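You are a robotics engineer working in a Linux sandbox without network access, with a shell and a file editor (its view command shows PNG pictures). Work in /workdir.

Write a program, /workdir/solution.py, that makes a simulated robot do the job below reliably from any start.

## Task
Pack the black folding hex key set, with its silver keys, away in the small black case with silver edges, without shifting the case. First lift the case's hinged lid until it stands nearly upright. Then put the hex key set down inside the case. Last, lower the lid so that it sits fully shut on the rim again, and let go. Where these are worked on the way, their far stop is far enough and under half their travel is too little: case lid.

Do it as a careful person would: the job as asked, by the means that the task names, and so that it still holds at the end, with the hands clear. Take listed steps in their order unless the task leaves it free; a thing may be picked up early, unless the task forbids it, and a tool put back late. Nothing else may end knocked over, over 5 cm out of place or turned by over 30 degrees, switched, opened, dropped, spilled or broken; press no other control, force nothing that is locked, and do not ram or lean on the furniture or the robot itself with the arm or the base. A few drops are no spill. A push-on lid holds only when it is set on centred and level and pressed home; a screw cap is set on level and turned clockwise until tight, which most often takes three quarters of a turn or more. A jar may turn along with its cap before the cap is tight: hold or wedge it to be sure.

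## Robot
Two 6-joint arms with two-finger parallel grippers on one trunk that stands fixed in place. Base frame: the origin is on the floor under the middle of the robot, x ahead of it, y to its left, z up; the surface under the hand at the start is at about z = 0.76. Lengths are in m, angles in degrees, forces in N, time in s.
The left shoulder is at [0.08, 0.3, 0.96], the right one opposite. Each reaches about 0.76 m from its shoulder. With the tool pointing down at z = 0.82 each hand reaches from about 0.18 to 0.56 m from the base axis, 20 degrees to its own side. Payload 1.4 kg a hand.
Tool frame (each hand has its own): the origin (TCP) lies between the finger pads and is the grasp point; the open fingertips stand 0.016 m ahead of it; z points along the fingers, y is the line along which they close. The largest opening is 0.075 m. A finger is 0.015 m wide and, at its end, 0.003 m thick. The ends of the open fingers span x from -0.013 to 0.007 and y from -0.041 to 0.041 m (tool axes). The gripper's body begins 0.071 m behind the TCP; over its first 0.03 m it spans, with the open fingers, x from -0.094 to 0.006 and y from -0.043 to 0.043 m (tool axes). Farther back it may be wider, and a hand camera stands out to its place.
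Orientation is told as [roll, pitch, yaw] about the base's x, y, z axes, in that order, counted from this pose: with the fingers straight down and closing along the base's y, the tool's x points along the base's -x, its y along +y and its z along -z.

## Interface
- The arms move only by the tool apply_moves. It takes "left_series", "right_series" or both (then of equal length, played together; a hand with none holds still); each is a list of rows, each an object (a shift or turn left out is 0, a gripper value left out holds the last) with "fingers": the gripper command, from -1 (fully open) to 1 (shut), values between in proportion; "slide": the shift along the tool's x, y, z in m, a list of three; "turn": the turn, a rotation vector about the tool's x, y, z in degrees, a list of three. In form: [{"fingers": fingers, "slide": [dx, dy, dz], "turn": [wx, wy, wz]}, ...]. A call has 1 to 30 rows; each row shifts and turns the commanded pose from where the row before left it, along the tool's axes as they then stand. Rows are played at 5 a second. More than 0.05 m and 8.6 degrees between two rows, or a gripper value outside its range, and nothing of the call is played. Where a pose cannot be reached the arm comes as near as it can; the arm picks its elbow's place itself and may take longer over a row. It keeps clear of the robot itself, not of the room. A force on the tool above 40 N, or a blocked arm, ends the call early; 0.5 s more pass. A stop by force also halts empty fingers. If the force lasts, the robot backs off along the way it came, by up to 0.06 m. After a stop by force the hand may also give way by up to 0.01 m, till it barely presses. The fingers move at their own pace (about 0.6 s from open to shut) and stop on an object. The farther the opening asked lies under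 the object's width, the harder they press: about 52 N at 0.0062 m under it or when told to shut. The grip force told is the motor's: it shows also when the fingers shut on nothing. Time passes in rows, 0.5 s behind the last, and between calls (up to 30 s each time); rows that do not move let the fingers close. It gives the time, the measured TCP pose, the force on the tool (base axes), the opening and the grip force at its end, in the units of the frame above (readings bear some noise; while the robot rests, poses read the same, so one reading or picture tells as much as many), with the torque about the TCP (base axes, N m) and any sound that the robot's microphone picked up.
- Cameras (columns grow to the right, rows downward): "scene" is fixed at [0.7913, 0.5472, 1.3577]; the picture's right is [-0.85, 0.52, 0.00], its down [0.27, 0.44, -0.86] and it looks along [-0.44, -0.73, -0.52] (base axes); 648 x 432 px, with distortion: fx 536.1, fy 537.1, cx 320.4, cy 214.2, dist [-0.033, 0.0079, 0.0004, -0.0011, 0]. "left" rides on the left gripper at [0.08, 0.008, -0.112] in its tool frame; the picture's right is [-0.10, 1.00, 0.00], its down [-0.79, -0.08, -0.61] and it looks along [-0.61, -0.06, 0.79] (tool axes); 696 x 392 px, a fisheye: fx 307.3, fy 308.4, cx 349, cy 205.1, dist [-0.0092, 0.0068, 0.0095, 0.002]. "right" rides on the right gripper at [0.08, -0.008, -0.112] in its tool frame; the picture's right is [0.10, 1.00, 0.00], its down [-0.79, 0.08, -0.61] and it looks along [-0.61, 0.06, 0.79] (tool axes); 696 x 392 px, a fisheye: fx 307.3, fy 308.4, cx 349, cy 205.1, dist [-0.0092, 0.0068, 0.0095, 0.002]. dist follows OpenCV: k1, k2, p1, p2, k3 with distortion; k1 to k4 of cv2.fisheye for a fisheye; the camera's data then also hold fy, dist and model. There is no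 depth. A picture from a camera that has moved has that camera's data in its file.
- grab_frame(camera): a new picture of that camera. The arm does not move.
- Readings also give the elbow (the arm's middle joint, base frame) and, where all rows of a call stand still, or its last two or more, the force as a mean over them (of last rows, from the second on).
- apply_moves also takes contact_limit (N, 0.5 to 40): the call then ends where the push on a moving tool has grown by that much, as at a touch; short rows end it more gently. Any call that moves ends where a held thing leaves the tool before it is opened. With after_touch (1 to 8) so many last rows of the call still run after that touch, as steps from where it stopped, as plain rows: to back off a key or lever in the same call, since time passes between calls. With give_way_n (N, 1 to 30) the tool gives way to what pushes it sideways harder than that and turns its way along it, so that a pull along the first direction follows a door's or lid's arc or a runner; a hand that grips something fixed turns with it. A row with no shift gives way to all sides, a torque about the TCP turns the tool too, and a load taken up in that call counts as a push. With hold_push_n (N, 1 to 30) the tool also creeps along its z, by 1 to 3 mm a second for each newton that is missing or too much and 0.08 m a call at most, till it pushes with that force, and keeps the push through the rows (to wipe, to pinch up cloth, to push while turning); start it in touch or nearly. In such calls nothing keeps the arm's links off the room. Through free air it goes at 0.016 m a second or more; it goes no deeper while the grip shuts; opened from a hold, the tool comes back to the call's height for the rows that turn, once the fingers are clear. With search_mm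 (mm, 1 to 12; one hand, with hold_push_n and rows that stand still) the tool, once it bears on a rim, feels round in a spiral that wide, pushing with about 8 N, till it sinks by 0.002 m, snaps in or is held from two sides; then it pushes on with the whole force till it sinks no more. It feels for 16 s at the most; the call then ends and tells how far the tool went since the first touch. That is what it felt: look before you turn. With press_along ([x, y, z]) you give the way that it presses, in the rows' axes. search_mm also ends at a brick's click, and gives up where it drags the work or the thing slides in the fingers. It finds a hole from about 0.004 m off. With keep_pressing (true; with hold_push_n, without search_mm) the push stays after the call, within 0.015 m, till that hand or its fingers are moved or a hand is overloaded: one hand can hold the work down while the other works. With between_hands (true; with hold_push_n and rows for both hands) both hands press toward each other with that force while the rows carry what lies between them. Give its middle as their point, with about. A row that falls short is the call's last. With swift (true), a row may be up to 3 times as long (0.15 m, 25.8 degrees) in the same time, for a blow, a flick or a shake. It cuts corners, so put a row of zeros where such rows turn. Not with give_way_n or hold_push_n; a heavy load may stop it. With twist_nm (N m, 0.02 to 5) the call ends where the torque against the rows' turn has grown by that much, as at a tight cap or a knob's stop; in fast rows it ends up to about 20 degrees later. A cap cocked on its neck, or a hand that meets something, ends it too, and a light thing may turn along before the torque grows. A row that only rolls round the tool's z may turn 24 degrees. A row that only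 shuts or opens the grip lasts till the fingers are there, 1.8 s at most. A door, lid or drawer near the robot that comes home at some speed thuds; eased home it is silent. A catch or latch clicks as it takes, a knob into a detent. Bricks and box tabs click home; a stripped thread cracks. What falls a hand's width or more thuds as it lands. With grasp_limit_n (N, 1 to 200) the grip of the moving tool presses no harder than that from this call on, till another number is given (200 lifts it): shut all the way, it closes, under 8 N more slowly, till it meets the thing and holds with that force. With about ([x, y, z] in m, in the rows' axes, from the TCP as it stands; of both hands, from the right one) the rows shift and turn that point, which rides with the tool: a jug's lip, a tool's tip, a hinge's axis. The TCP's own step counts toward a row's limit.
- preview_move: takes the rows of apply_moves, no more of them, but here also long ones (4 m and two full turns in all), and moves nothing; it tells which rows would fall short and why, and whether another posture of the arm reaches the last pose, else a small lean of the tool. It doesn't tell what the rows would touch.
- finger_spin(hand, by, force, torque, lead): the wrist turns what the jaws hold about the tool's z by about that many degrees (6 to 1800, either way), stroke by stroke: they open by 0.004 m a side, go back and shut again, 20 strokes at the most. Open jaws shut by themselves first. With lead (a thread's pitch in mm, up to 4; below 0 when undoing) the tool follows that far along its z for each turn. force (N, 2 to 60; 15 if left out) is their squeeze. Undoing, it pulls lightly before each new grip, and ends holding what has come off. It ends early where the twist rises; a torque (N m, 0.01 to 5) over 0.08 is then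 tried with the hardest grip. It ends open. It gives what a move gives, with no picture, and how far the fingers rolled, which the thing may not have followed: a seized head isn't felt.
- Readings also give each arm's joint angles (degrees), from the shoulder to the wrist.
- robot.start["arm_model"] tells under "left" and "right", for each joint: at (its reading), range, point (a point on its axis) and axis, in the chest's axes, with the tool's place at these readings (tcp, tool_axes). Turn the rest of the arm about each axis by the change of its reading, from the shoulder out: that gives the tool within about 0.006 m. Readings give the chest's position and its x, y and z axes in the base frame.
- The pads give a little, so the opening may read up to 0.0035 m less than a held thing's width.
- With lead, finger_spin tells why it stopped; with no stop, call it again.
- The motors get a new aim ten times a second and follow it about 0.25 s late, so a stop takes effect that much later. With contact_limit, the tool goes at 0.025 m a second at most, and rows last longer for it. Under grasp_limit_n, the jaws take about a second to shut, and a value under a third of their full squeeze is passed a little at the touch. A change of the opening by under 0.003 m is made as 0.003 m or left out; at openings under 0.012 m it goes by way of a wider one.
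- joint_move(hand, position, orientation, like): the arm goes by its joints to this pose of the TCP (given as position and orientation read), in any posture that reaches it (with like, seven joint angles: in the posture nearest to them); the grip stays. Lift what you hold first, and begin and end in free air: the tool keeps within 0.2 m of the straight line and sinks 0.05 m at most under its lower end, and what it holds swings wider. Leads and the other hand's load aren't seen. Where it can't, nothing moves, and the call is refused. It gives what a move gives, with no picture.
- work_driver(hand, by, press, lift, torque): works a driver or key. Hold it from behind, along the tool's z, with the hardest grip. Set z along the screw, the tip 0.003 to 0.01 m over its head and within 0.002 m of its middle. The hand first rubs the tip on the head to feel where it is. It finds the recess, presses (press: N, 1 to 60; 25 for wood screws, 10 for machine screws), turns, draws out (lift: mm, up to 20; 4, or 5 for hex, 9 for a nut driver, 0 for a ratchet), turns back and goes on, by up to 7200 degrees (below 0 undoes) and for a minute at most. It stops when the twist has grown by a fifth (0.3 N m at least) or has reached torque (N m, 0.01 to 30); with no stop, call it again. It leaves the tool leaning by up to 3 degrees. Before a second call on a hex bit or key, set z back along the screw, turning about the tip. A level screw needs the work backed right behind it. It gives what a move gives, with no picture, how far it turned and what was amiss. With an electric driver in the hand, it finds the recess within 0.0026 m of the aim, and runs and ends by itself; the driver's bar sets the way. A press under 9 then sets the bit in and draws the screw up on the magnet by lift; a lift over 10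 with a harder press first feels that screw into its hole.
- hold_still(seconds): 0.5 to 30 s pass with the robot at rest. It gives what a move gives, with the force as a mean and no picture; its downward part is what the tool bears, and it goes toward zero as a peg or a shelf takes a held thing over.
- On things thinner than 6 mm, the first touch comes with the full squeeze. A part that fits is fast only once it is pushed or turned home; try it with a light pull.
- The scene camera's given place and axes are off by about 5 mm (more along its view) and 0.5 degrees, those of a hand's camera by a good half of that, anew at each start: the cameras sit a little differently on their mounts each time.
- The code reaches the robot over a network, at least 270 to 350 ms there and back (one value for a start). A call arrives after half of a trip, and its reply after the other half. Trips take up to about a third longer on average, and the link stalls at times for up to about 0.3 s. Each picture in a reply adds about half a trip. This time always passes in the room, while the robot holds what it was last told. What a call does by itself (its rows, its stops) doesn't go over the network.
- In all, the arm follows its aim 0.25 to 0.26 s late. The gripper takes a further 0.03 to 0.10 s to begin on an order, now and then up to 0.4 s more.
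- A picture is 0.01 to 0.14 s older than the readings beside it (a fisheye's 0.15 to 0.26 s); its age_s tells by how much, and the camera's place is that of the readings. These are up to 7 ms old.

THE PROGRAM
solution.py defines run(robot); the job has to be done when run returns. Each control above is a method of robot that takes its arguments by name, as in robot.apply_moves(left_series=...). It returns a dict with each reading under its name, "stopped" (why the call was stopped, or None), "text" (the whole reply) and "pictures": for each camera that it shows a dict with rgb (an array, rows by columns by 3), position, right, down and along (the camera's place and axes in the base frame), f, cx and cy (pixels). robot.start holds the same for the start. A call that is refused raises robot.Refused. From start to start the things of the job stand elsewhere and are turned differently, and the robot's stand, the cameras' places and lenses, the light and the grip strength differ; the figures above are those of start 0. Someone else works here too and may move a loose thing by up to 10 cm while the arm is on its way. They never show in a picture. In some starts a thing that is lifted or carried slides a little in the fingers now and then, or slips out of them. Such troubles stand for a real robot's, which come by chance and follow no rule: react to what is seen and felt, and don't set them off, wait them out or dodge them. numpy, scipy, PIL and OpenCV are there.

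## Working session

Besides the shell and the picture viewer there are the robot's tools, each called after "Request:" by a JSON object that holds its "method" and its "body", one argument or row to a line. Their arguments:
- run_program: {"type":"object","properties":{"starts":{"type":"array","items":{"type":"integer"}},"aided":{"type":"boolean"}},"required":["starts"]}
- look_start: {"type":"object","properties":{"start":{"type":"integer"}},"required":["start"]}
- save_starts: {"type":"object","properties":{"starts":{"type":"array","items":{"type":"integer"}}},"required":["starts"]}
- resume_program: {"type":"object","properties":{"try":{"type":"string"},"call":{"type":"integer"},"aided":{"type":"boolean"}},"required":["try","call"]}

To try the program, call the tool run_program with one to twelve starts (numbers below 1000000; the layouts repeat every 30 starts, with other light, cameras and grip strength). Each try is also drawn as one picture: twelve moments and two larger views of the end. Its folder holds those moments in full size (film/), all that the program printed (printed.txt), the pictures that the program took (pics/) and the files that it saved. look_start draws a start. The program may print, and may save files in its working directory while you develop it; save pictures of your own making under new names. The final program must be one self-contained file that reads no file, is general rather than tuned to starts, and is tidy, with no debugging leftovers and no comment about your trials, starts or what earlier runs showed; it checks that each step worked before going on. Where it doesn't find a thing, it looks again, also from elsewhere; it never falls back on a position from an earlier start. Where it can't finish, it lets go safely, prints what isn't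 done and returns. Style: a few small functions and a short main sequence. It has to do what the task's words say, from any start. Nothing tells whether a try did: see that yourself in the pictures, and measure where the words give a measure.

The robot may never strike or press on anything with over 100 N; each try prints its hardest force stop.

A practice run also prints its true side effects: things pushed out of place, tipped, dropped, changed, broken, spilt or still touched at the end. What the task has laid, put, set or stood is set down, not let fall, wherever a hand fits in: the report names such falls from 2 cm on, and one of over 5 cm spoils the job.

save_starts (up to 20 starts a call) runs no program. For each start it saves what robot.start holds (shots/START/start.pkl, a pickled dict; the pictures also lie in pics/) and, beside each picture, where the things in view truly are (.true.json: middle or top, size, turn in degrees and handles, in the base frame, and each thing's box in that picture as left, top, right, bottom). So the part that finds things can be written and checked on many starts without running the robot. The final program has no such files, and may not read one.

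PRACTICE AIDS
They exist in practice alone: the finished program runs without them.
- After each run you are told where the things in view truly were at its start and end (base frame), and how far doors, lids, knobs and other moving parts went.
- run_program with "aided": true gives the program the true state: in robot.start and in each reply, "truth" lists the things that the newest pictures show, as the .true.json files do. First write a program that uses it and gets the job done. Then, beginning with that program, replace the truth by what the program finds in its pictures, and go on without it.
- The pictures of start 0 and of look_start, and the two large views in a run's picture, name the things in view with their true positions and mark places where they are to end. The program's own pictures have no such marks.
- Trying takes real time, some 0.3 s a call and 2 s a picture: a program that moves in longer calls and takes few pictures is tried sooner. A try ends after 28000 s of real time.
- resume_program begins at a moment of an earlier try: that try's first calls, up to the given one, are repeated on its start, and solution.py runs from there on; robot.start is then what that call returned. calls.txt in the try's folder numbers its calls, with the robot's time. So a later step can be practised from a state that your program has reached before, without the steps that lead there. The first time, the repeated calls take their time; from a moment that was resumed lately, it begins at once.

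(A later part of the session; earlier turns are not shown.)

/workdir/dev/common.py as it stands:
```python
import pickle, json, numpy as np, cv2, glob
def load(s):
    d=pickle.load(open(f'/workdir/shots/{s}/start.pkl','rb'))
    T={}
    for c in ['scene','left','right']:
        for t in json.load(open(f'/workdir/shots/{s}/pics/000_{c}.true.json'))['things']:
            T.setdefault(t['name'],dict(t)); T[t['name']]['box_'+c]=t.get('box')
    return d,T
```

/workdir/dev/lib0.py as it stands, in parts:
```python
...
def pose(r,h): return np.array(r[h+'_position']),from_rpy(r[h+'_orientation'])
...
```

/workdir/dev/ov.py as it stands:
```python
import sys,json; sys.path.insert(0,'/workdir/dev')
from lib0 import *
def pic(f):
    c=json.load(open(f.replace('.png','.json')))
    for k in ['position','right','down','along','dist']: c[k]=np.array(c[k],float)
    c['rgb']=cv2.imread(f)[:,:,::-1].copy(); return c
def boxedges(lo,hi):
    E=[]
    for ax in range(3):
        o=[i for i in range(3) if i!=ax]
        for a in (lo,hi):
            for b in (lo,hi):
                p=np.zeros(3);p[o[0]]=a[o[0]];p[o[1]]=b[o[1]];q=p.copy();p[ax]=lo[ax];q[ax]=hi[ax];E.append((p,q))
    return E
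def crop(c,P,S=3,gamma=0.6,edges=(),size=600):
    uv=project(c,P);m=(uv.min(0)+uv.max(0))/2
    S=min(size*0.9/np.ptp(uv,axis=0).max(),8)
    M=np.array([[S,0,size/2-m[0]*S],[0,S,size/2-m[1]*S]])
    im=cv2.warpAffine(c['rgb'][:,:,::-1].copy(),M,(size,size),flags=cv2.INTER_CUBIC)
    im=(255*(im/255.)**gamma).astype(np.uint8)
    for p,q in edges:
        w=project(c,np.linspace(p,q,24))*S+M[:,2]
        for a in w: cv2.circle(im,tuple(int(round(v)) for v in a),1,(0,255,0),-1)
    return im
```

View /workdir/viz/a.png

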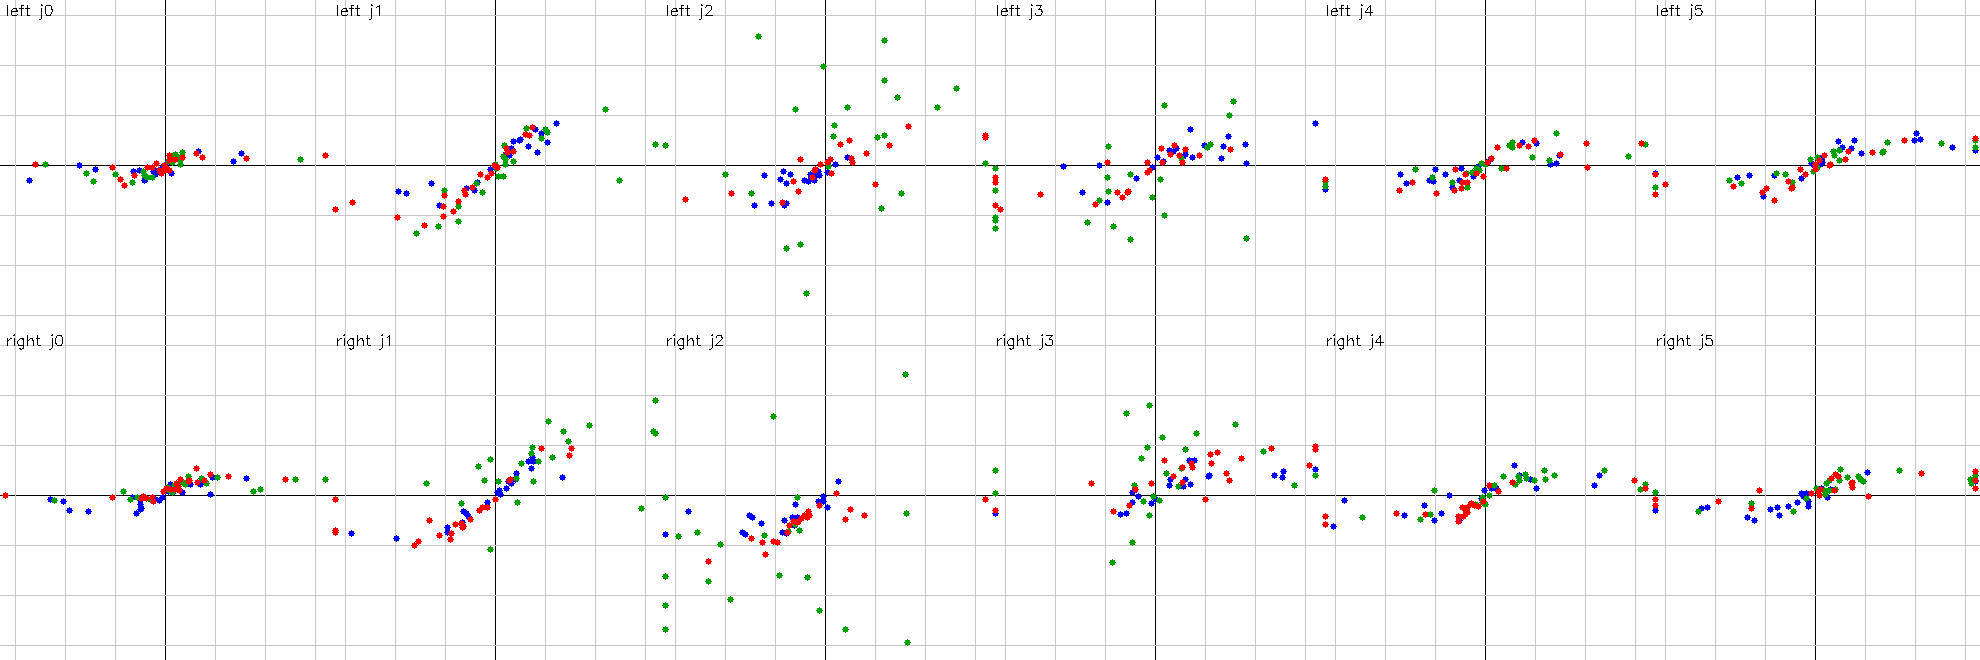

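```bash
cd /workdir; cat > dev/vis.py <<'E'
import cv2
import numpy as np
from scipy.ndimage import map_coordinates
from scipy.spatial import ConvexHull
from scipy.spatial.transform import Rotation

TABLE = 0.76
X, Y, Z = np.eye(3)
AIR, BLACK, METAL, GREY, HIDDEN = range(5)


def unit(v):
    return v / np.linalg.norm(v, axis=-1, keepdims=True)


def rot(degrees):
    return Rotation.from_rotvec(degrees, degrees=True).as_matrix()


def frame(R=np.eye(3), p=(0, 0, 0)):
    R, p = np.asarray(R), np.asarray(p)
    T = np.zeros(np.broadcast_shapes(R.shape[:-2], p.shape[:-1]) + (4, 4))
    T[..., :3, :3], T[..., :3, 3], T[..., 3, 3] = R, p, 1
    return T


def place(T, points):
    return points @ np.swapaxes(T[..., :3, :3], -1, -2) + T[..., None, :3, 3]


class Solid:
    """A convex part: its bounding planes, and points and directions along its edges."""

    def __init__(self, look, corners):
        corners = np.array(corners, float)
        self.look, self.planes = look, np.unique(ConvexHull(corners).equations.round(6), axis=0)
        on = np.abs(corners @ self.planes[:, :3].T + self.planes[:, 3]) < 1e-5
        points, along = [], []
        for i, j in zip(*np.nonzero(np.triu(on.astype(int) @ on.T >= 2, 1))):
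            edge = corners[j] - corners[i]
            n = int(np.linalg.norm(edge) / 0.004) + 1
            points += [corners[i] + edge * (k + 0.5) / n for k in range(n)]
            along += [unit(edge)] * n
        self.points, self.along = np.array(points), np.array(along)

    def hit(self, origin, rays):
        """How far along each ray the part is met."""
        slope = rays @ self.planes[:, :3].T + 1e-12
        t = -(self.planes[:, :3] @ origin + self.planes[:, 3]) / slope
        enter, leave = np.where(slope < 0, t, 0).max(1), np.where(slope > 0, t, 9).min(1)
        return np.where(enter < leave, enter, 9)


def box(look, xs, ys, zs):
    return Solid(look, [(x, y, z) for x in xs for y in ys for z in zs])


class Picture:
    def __init__(self, data):
        self.data = data
        self.pose = frame(np.stack([data[k] for k in ('right', 'down', 'along')], 1), data['position'])
        rgb = cv2.GaussianBlur(data['rgb'].astype(np.float32), (0, 0), 0.7)
        self.planes = np.stack([rgb[..., 0], np.maximum(rgb[..., 0] - rgb[..., 2], 0)])

    def pixel(self, points):
        x, y, z = np.moveaxis((points - self.pose[:3, 3]) @ self.pose[:3, :3], -1, 0)
        c, k = self.data, self.data['dist']
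        r = np.hypot(x, y) + 1e-9
        if c['model'] == 'fisheye':
            a = np.minimum(np.arctan2(r, z), 1.5)
            s = a * np.polyval([*k[::-1], 1], a * a) / r
        else:
            a = np.minimum(r / np.maximum(z, 1e-6), 1.5)
            s = a * np.polyval([k[1], k[0], 1], a * a) / r
        return np.stack([c['cx'] + c['f'] * x * s, c['cy'] + c['fy'] * y * s], -1)

    def inside(self, uv):
        c = self.data
        ok = ((uv > 3) & (uv < np.array(c['rgb'].shape[1::-1]) - 4)).all(-1)
        return ok & (np.hypot(uv[..., 0] - c['cx'], uv[..., 1] - c['cy']) < (1.08 * c['f'] if c['model'] == 'fisheye' else 1e4))

    def value(self, plane, uv, order=1):
        return map_coordinates(self.planes, np.broadcast_arrays(plane, uv[..., 1], uv[..., 0]), order=order, mode='nearest')

    def contrast(self, plane, uv, step, order=1):
        dark, light = self.value(plane, uv - step, order), self.value(plane, uv + step, order)
        return (light - dark) / (light + dark + 25)


def outline(pic, scene):
    """The edges of scene[0..] that show as a step: group, local point, colour plane, direction to the lighter side."""
    eye = pic.pose[:3, 3]
    parts = [(g, s, T, np.linalg.inv(T)) for g, (solids, T) in enumerate(scene) for s in solids]
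    drawn = [part for part in parts if part[1].look != HIDDEN]
    group = np.concatenate([[g] * len(s.points) for g, s, _, _ in drawn])
    local = np.concatenate([s.points for _, s, _, _ in drawn])
    points = np.concatenate([place(T, s.points) for _, s, T, _ in drawn])
    along = np.concatenate([s.along @ T[:3, :3].T for _, s, T, _ in drawn])
    rays = points - eye
    reach = np.linalg.norm(rays, axis=1, keepdims=True)
    across = unit(np.cross(along, rays)) * reach / pic.data['f']
    fan = np.concatenate([rays + k * across for k in (-2, -0.1, 0.1, 2)])
    depth = np.stack([s.hit(place(inv, eye)[0], fan @ inv[:3, :3].T) for _, s, _, inv in parts])
    looks = np.where(depth.min(0) < 9, np.array([s.look for _, s, _, _ in parts])[depth.argmin(0)], AIR).reshape(4, -1)
    a, b = looks[1:3]
    ok = (a != b) & (looks != HIDDEN).all(0) & (depth.min(0).reshape(4, -1)[1:3].min(0) > 1 - 0.002 / reach[:, 0])
    black = (a == BLACK) | (b == BLACK)
    kind = np.where(black, BLACK, GREY)
    ok &= ((a == kind) != (b == kind)) & ((looks[0] == kind) != (looks[3] == kind))
    uv = pic.pixel(points)
    ok &= pic.inside(uv)
    tangent = pic.pixel(points + 1e-3 * along) - uv
    normal = unit(tangent[:, ::-1] * [1, -1])
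    normal *= (np.sign(((pic.pixel(points + across) - uv) * normal).sum(1)) * np.where(a == kind, 1, -1))[:, None]
    return group[ok], local[ok], np.where(black, 0, 1)[ok], normal[ok]


def positions(scene, group, local):
    T = np.stack([T for _, T in scene])[group]
    return np.einsum('nij,nj->ni', T[:, :3, :3], local) + T[:, :3, 3]


def edge_offsets(pic, plane, uv, normal, span):
    """For each edge point: how far along its normal the picture's step lies, and how clear it is."""
    t = np.arange(-span - 2, span + 2.1, 0.5)
    line = pic.value(plane[:, None], uv[:, None] + t[:, None] * normal[:, None])
    rise, level = line[:, 4:] - line[:, :-4], line[:, 4:] + line[:, :-4] + 25
    t = t[2:-2]
    peak = (rise[:, 1:-1] >= rise[:, :-2]) & (rise[:, 1:-1] >= rise[:, 2:])
    clear = np.minimum(rise / level, 0.3)[:, 1:-1] / 0.3 * peak
    i = (clear * np.exp(-0.7 * (t[1:-1] / span) ** 2)).argmax(1)
    n = np.arange(len(uv))
    a, b, c = rise[n, i], rise[n, i + 1], rise[n, i + 2]
    return t[i + 1] + 0.25 * np.clip((a - c) / (a - 2 * b + c - 1e-6), -1, 1), np.clip(clear[n, i] * 2 - 0.4, 0, 1)


def fit(pic, model, prior, sigma, start=None, spans=(10, 7, 5, 3, 2, 2)):
    """Adjust the numbers of model(numbers) till its edges lie on the picture's. Gives them and the share of edges found."""
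    x, sigma = np.array(prior if start is None else start, float), np.asarray(sigma, float)
    free = np.nonzero(sigma)[0]
    for span in spans:
        group, local, plane, normal = outline(pic, model(x))
        if len(group) < 20:
            return x, 0.0
        pixels = lambda v: pic.pixel(positions(model(v), group, local))
        uv = pixels(x)
        offset, clear = edge_offsets(pic, plane, uv, normal, span)
        J = np.stack([((pixels(x + 0.01 * sigma * np.eye(len(x))[k]) - uv) * normal).sum(1) * 100 for k in free], 1)
        step = np.zeros(len(free))
        for scale in (0.6, 0.4, 0.3, 0.3):
            w = 0.3 * clear / (1 + ((offset - J @ step) / (scale * span)) ** 2) ** 2
            step = np.linalg.solve(J.T * w @ J + np.eye(len(free)), J.T * w @ offset + (prior - x)[free] / sigma[free])
        x[free] += step * sigma[free]
    return x, float(np.mean(clear * np.exp(-((offset - J @ step) / 1.5) ** 2)))
E
cat > dev/models.py <<'E'
from vis import *
CASE=dict(a=0.0675,b=0.0375,sw=0.010,sp=0.0007,seam=0.090,pb=0.108,pt=0.112,po=0.0005,t0=-0.051,t1=-0.029,tz0=0.101,tz1=0.112,tp=0.005)
def case_solids(d):
    a,b,sw,sp=d['a'],d['b'],d['sw'],d['sp']
    strip=lambda i,j,zs:box(METAL,(i*(a-sw),i*(a+sp)),(j*(b-sw),j*(b+sp)),zs)
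    body=[box(BLACK,(-a,a),(-b,b),(0,d['seam']+0.0001))]+[strip(i,j,(0,d['seam'])) for i in(-1,1) for j in(-1,1)]
    po=d['po']
    lid=[box(BLACK,(-a,a),(-b,b),(d['seam']-0.0001,d['pb'])),box(METAL,(-a-po,a+po),(-b-po,b+po),(d['pb'],d['pt'])),box(GREY,(-a-po,a+po),(-b-po,b+po),(d['pt'],d['pt']+0.0001)),
         box(GREY,(d['t0'],d['t1']),(-b-d['tp'],-b),(d['tz0'],d['tz1']))]+[strip(i,-1,(d['seam'],d['pb'])) for i in(-1,1)]
    return body,lid
HINGE=np.array([0,0.038,0.09])
def hinge(a):
    R=rot([-a,0,0]);return frame(R,HINGE-R@HINGE)
FING=dict(xs=0.004,zt=0.016,w=0.011,x1=-0.058,z1=-0.036,t0=0.003,t1=0.006,zm=-0.015,t2=0.02,zb=-0.052,tt=0.003)
def finger_solids(d,s,look=BLACK):
    xm=d['xs']-d['w']+(d['x1']-d['xs']+d['w'])*(d['zt']-d['zm'])/(d['zt']-d['z1'])
    tip=[(x,s*y,d['zt']) for x in(d['xs'],d['xs']-d['w']) for y in(0,d['t0'])]
    mid=[(x,s*y,d['zm']) for x in(d['xs'],xm) for y in(0,d['t1'])]
    xb=d['xs']-d['w']+(d['x1']-d['xs']+d['w'])*(d['zt']-d['zb'])/(d['zt']-d['z1'])
    base=[(x,s*y,d['zb']) for x in(d['xs'],xb) for y in(0,d['t2'])]
    return [Solid(look,tip+mid),Solid(look,mid+base)]
def hand_mask(T,gap):
    out=[]
    for s in(-1,1):
        out.append((MASK[s],T@frame(p=[0,s*gap/2,0])))
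    return out+[(BODYMASK,T)]
MASK={s:[Solid(HIDDEN,[(x,s*y,z) for z,xs,ys in[(0.02,(0.008,-0.012),(-0.003,0.007)),(-0.052,(0.008,-0.09),(-0.003,0.024)),(-0.07,(0.008,-0.1),(-0.003,0.024))] for x in xs for y in ys])] for s in(-1,1)}
BODYMASK=[box(HIDDEN,(-0.1,0.008),(-0.045,0.045),(-0.2,-0.058))]
def draw(pic,scene,size=600,gamma=0.6,span=3):
    group,local,plane,normal=outline(pic,scene)
    uv=pic.pixel(positions(scene,group,local));off,clear=edge_offsets(pic,plane,uv,normal,span)
    m=(uv.min(0)+uv.max(0))/2;S=min(size*0.85/np.ptp(uv,axis=0).max(),8)
    M=np.array([[S,0,size/2-m[0]*S],[0,S,size/2-m[1]*S]])
    im=cv2.warpAffine(pic.data['rgb'][:,:,::-1].copy(),M,(size,size),flags=cv2.INTER_CUBIC)
    im=(255*(im/255.)**gamma).astype(np.uint8)
    for a,o,c in zip(uv*S+M[:,2],off,clear): cv2.circle(im,tuple(int(round(v)) for v in a),1,(0,255,0) if c>0.5 and abs(o)<1.2 else (255,0,0),-1)
    return im
def sheet(ims,cols,f='/workdir/viz/a.png'):
    ims=list(ims)
    while len(ims)%cols: ims.append(ims[0]*0)
    cv2.imwrite(f,np.vstack([np.hstack(ims[i:i+cols]) for i in range(0,len(ims),cols)]))
E
cat > dev/t1.py <<'E'
import sys,time,pickle; sys.path.insert(0,'/workdir/dev')
from ov import pic as loadpic
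from models import *
from common import load
np.set_printoptions(precision=4,suppress=True,linewidth=200)
MOUNT={'left':frame(np.array([[-0.098,0.995,0],[-0.787,-0.0775,-0.612],[-0.609,-0.06,0.791]]).T,[0.08,0.008,-0.112]),'right':frame(np.array([[0.098,0.995,0],[-0.787,0.0775,-0.612],[-0.609,0.06,0.791]]).T,[0.08,-0.008,-0.112])}
S=[('runs/004_start16/pics/003_right',(0.442,-0.029,-71),0.075),('runs/004_start16/pics/005_right',(0.442,-0.029,-71),0.075),('runs/004_start16/pics/008_right',(0.442,-0.029,-71),0.075),('runs/006_start22/pics/007_right',(0.431,-0.157,-149),0),('runs/006_start22/pics/034_right',(0.435,-0.154,-151),0),
('runs/007_start21/pics/009_left',(0.466,-0.168,-142),0),('shots/1/pics/000_right',(0.375,-0.174,135),0.075),('shots/12/pics/000_right',(0.392,-0.253,-135),0.075),('shots/16/pics/000_right',(0.442,-0.029,-71),0.075),('shots/22/pics/000_right',(0.431,-0.157,-149),0.075),('shots/5/pics/000_right',(0.366,-0.173,32),0.075),('shots/29/pics/000_right',(0.37,-0.176,53),0.075)]
def mk(pic,h,gap,solids):
    T=pic.pose@np.linalg.inv(MOUNT[h]);eye=pic.pose[:3,3]
    def model(x):
        R=rot(x[4:7]);C=frame(R,eye-R@eye)@frame(rot([0,0,x[3]]),x[:3])
        return [(solids[0],C),(solids[1],C@hinge(x[7]))]+hand_mask(T,gap)
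    return model
if __name__=='__main__':
    ims=[];res=[]
    for f,(x,y,yaw),gap in S:
        pic=Picture(loadpic(f+'.png'));h=f.split('_')[-1]
        m=mk(pic,h,gap,case_solids(CASE));t=time.time()
        v,q=fit(pic,m,np.array([x,y,0.76,yaw,0,0,0,0]),[0.01,0.01,0.01,0.5,3,3,3,0],spans=(24,20,14,10,7,5,3,2,2))
        print(f,v-[x,y,0.76,yaw,0,0,0,0],round(q,2),round(time.time()-t,2));ims.append(draw(pic,m(v),480));res.append(v)
    sheet(ims,4);pickle.dump(res,open('/workdir/dev/t1.pkl','wb'))
E
python3 dev/t1.py
```

```text
runs/004_start16/pics/003_right [ 0.0111 -0.0074 -0.0018  0.1207 -2.289   3.1753  0.7015  0.    ] 0.91 0.19
runs/004_start16/pics/005_right [ 0.0119 -0.0061 -0.0053  0.0871 -2.7334  2.2245  0.5971  0.    ] 0.88 0.23
runs/004_start16/pics/008_right [ 0.0003  0.0005 -0.0081  0.0002 -0.0582  2.2913  0.1635  0.    ] 0.25 0.24
runs/006_start22/pics/007_right [-0.0011  0.0013 -0.0049 -0.037   3.3176  3.6799 -0.6853  0.    ] 0.5 0.15
runs/006_start22/pics/034_right [-0.0089  0.0023 -0.003  -0.153   3.1106  3.5397 -3.2949  0.    ] 0.68 0.18
runs/007_start21/pics/009_left [ 0.0129 -0.0063  0.0024 -0.0433  0.4679  1.4861 -0.5828  0.    ] 0.63 0.17
shots/1/pics/000_right [-0.001  -0.0058 -0.0006 -0.0008  2.797  -0.5385 -0.3464  0.    ] 0.85 0.15
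shots/12/pics/000_right [ 0.0036  0.0052 -0.0055 -0.0903 -1.3139 -0.3657 -2.1948  0.    ] 0.61 0.13
shots/16/pics/000_right [ 0.0063 -0.0013 -0.0025  0.1049  1.4216  3.3391  0.7413  0.    ] 0.79 0.13
shots/22/pics/000_right [-0.0014  0.0079  0.0025 -0.2079  1.3614  1.8091 -5.7242  0.    ] 0.73 0.13
shots/5/pics/000_right [ 0.0017 -0.0073  0.0016  0.0838  1.9681  1.9262  2.0855  0.    ] 0.68 0.13
shots/29/pics/000_right [-0.0102  0.0004 -0.0029 -0.1586  1.0473 -2.9332 -3.5548  0.    ] 0.74 0.12
```

View /workdir/viz/a.png

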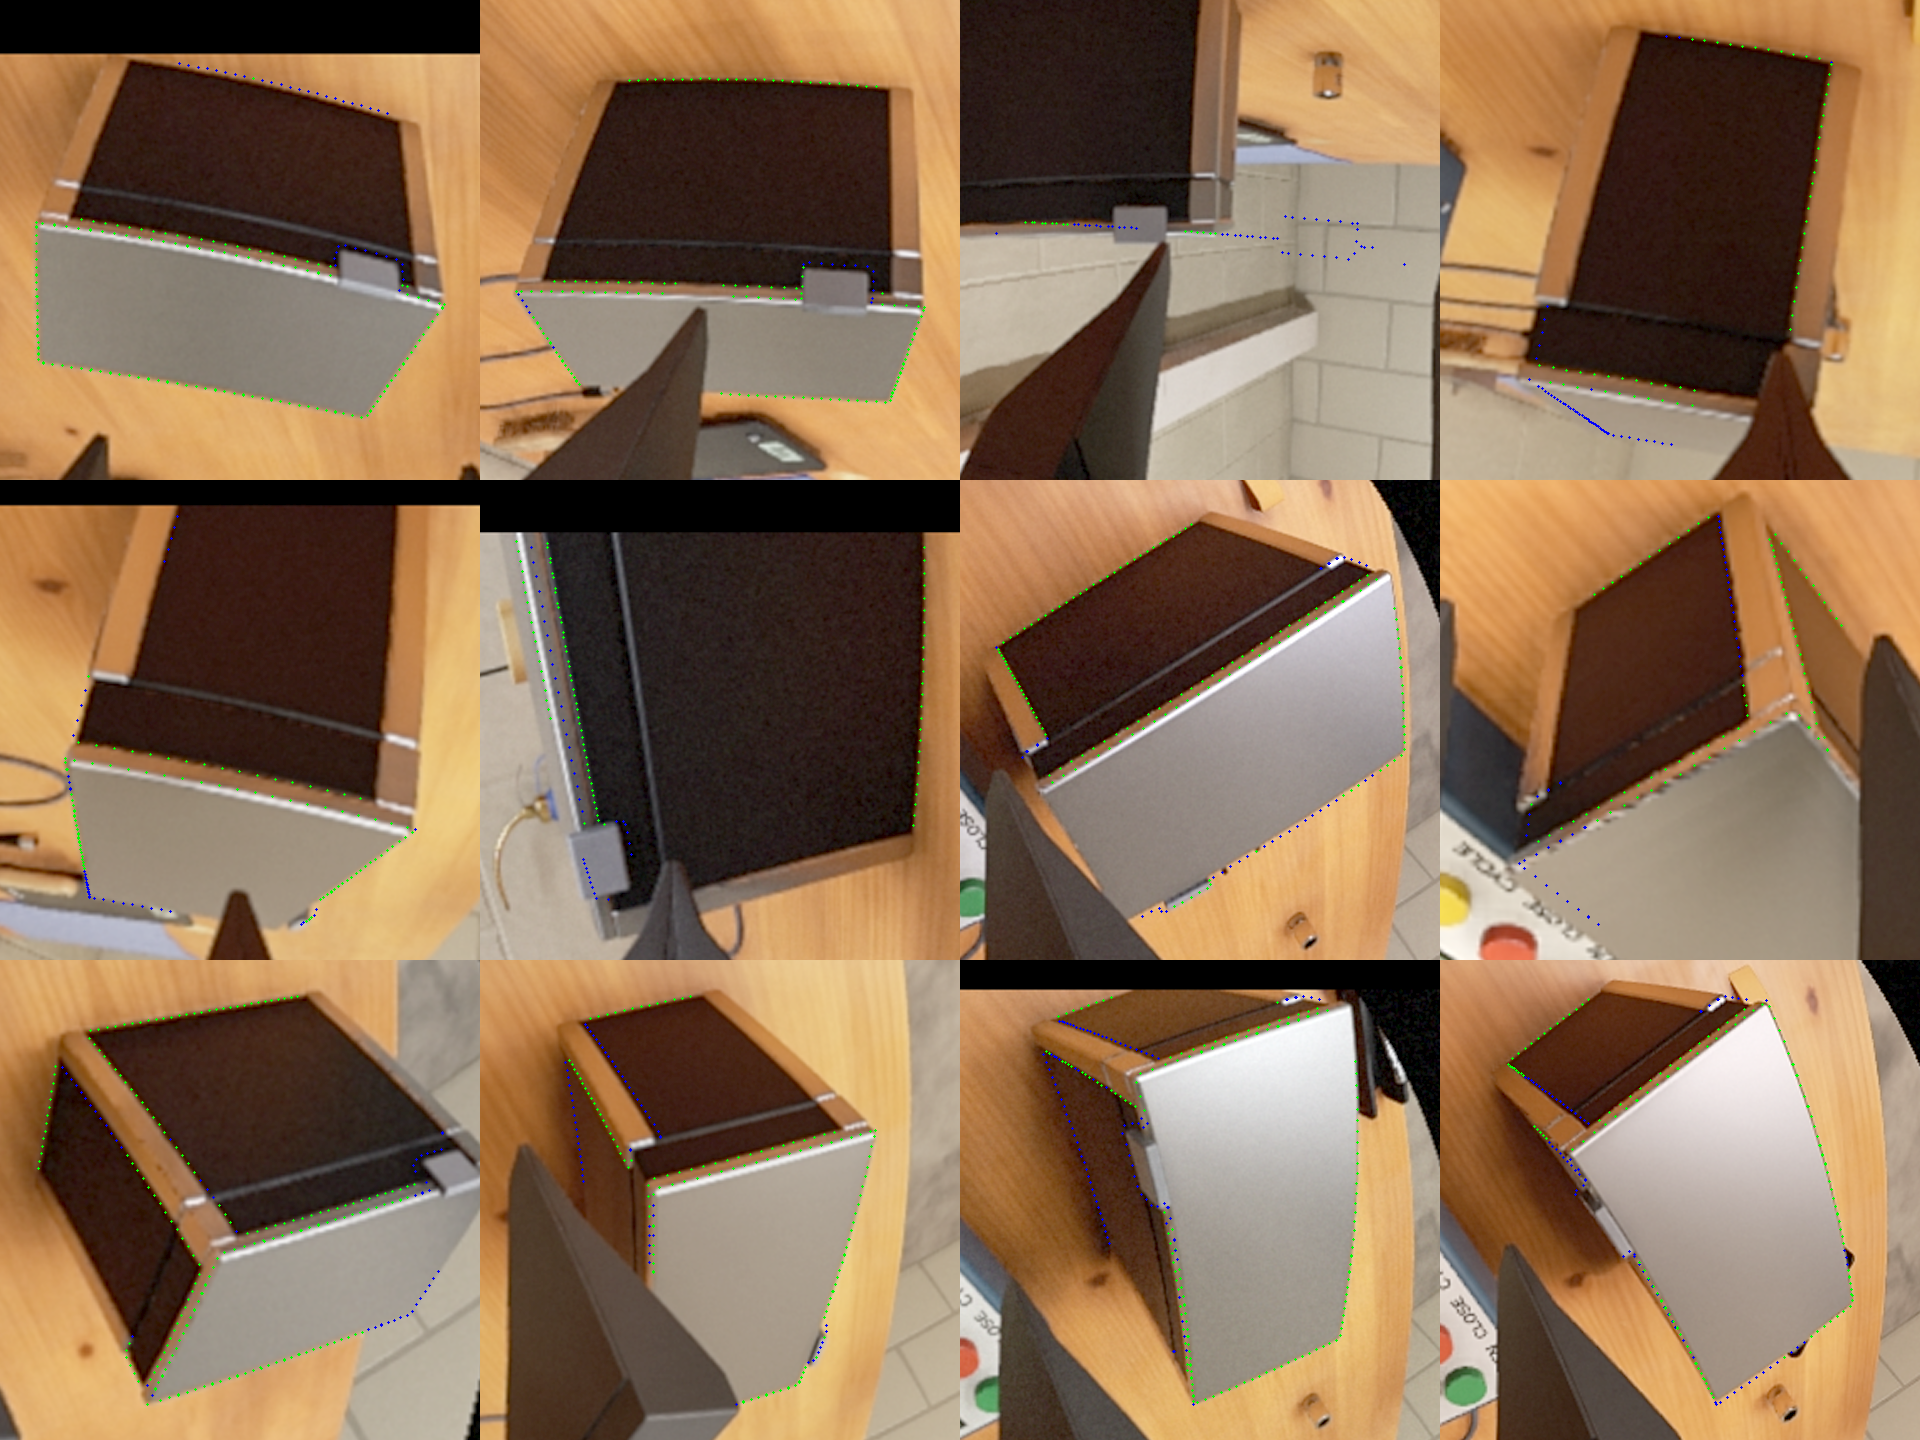

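```bash
cd /workdir; ls; ls dev runs; wc -l dev/*.py; cat dev/lib0.py
```

```text
dev
pics
runs
shots
solution.py
start0
viz
dev:
common.py
e1.py
kin.py
lib0.py
models.py
mont.py
ov.py
t1.pkl
t1.py
vis.py

runs:
003_start16
004_start16
005_start14
006_start22
007_start21
008_start21
009_start3
    8 dev/common.py
   12 dev/e1.py
   16 dev/kin.py
   95 dev/lib0.py
   41 dev/models.py
   10 dev/mont.py
   24 dev/ov.py
   22 dev/t1.py
  154 dev/vis.py
  382 total
import numpy as np, cv2, time, pickle
from scipy.spatial.transform import Rotation as Rot
np.set_printoptions(precision=4,suppress=True,linewidth=200)
DOWN=np.diag([-1.,1,-1])
def from_rpy(o): return Rot.from_euler('xyz',o,degrees=True).as_matrix()@DOWN
def to_rpy(R): return Rot.from_matrix(R@DOWN.T).as_euler('xyz',degrees=True)
def turn(axis,deg): return Rot.from_rotvec(np.asarray(axis,float)/np.linalg.norm(axis)*np.radians(deg)).as_matrix()
def pose(r,h): return np.array(r[h+'_position']),from_rpy(r[h+'_orientation'])
def rows_between(p0,R0,p1,R1,step=0.03,deg=7):
    w=Rot.from_matrix(R0.T@R1).as_rotvec()
    n=int(max(1,np.ceil(np.linalg.norm(p1-p0)/step),np.ceil(np.degrees(np.linalg.norm(w))/deg)))
    rows=[];R=R0
    for i in range(n):
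        rows.append({'slide':list(map(float,R.T@(p1-p0)/n)),'turn':list(map(float,np.degrees(w)/n))})
        R=R@Rot.from_rotvec(w/n).as_matrix()
    return rows
def show(tag,r,h):
    print(tag,'t',r['time'],r[h+'_position'],r[h+'_orientation'],'F',r[h+'_force'],'gap',r[h+'_finger_gap'],r[h+'_finger_force'],'q',r[h+'_joint angles'],'stop',r['stopped'],list(r.get('pictures',{})))
BASE={'left':np.array([0.06,0.3,0.96]),'right':np.array([0.06,-0.3,0.96])}
def ik(h,p,R):
    """angles: base (ccw), shoulder, elbow, pitch, yaw, roll ; None if out of reach"""
    x,z=R[:,0],R[:,2]
    w=p-0.044*x-0.1663*z-BASE[h]
    a=np.arctan2(w[1],w[0]); e=np.array([np.cos(a),np.sin(a),0]); n=np.array([-e[1],e[0],0])
    yaw=np.arcsin(np.clip(z@n,-1,1)); pitch=np.arctan2(-z[2],z@e)
    r=w@e-0.074*np.cos(pitch)-0.02; dz=w[2]+0.074*np.sin(pitch)
    d=np.hypot(r,dz); L1,L2=0.264,0.2522
    if d>L1+L2: return None
    bend=np.arccos((d*d-L1*L1-L2*L2)/(2*L1*L2))
    sh=np.arctan2(r,dz)-np.arctan2(L2*np.sin(bend),L1+L2*np.cos(bend))
    el=np.degrees(bend)+13.76
    up=np.sin(pitch)*e+np.cos(pitch)*np.array([0,0,1.])
    x0=-up; y0=np.cross(z,x0)
    roll=np.degrees(np.arctan2(x@y0,x@x0))
    return np.array([np.degrees(a),np.degrees(sh),el,np.degrees(pitch-sh)-el+90,np.degrees(yaw),roll,d])
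def project(c,P):
    d=np.asarray(P,float)-c['position']
    x,y,z=d@c['right'],d@c['down'],d@c['along'];k=c['dist']
    if c['model']=='fisheye':
        r=np.hypot(x,y)+1e-12;t=np.arctan2(r,z);t2=t*t
        s=t*(1+t2*(k[0]+t2*(k[1]+t2*(k[2]+t2*k[3]))))/r;u,v=x*s,y*s
    else:
        x,y=x/z,y/z;r2=x*x+y*y;g=1+r2*(k[0]+r2*(k[1]+r2*k[4]))
        u=x*g+2*k[2]*x*y+k[3]*(r2+2*x*x);v=y*g+k[2]*(r2+2*y*y)+2*k[3]*x*y
    return np.stack([c['cx']+c['f']*u,c['cy']+c['fy']*v],-1)
import warnings; warnings.simplefilter('ignore')
class Arm:
    def __init__(s,robot,h):
        s.robot=robot;s.h=h;s.r=robot.start;s.p,s.R=pose(s.r,h)
    def jm(s,p,R):
        s.r=s.robot.joint_move(hand=s.h,position=[float(v) for v in p],orientation=[float(v) for v in to_rpy(R)]);s.p,s.R=np.array(p),R
    def go(s,p,R=None,step=0.02,f=None,**k):
        R=s.R if R is None else R
        rows=rows_between(s.p,s.R,np.array(p),R,step)
        if f is not None: rows[0]['fingers']=f
        for i in range(0,len(rows),30): s.r=s.robot.apply_moves(**{s.h+'_series':rows[i:i+30]},**k)
        s.p,s.R=np.array(p),R
        if s.r['stopped']: print('STOP',s.r['stopped']); s.p,s.R=pose(s.r,s.h)
    def grip(s,f,**k):
        s.r=s.robot.apply_moves(**{s.h+'_series':[{'fingers':f}]},**k)
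    def T(s,n): return next((t for t in s.r['truth'] if t['name']==n),None)
    def st(s,tag=''):
        c=s.T('instrument case');l=s.T('case lid');x=s.T('folding hex key set');p,R=pose(s.r,s.h)
        print(tag,'err',np.round((p-s.p)*1000,1),'F',s.r[s.h+'_force'],'gap',s.r[s.h+'_finger_gap'],'case',c and (c['centre'],c['yaw'],c['tilt']),'lid',l and l['now'],'hex',x and (x['centre'],x['yaw'],x['tilt']))
def frame(z,x):
    z=np.array(z,float);z/=np.linalg.norm(z);x=np.array(x,float);x-=z*(x@z);x/=np.linalg.norm(x)
    return np.stack([x,np.cross(z,x),z],1)
def settle(a,p,R=None,n=3,step=0.02,tol=0.001):
    """closed loop on the readings"""
    R=a.R if R is None else R
    off=getattr(a,'off',np.zeros(3))
    a.go(p+off,R,step)
    for i in range(n):
        e=p-pose(a.r,a.h)[0]
        if np.linalg.norm(e)<tol: break
        off=off+e; off*=min(1,0.015/np.linalg.norm(off)); a.go(p+off,R,step)
    a.off=off
def fkq(h,q):
    a,sh,el,pi,ya,ro=np.radians(q[:6])
    e=np.array([np.cos(a),np.sin(a),0]);n=np.array([-e[1],e[0],0]);Z=np.array([0,0,1.])
    f=sh+el-np.radians(13.76);pitch=sh+el-np.pi/2+pi
    link=np.cos(pitch)*e-np.sin(pitch)*Z;up=np.sin(pitch)*e+np.cos(pitch)*Z
    w=BASE[h]+0.02*e+0.264*(np.sin(sh)*e+np.cos(sh)*Z)+0.2522*(np.sin(f)*e+np.cos(f)*Z)+0.074*link
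    z=np.cos(ya)*link+np.sin(ya)*n;x=-up*np.cos(ro)+np.cross(z,-up)*np.sin(ro)
    return w+0.1663*z+0.044*x,np.stack([x,np.cross(z,x),z],1)
def readq(r,h):
    j=r[h+'_joint angles'];s=1 if h=='right' else -1
    return np.array([s*j[0],j[1],j[3],j[4],s*(90-j[5]),s*j[6]])
def goq(a,q,n=None,**k):
    q0=ik(a.h,a.p,a.R)[:6];n=n or int(max(1,np.ceil(np.abs(q-q0).max()/4)))
    rows=[]
    for i in range(1,n+1):
        p,R=fkq(a.h,q0+(q-q0)*i/n);rows+=rows_between(a.p,a.R,p,R,0.049,8.5);a.p,a.R=p,R
    for i in range(0,len(rows),30): a.r=a.robot.apply_moves(**{a.h+'_series':rows[i:i+30]},**k)
    if a.r['stopped']: print('STOP',a.r['stopped'])
```

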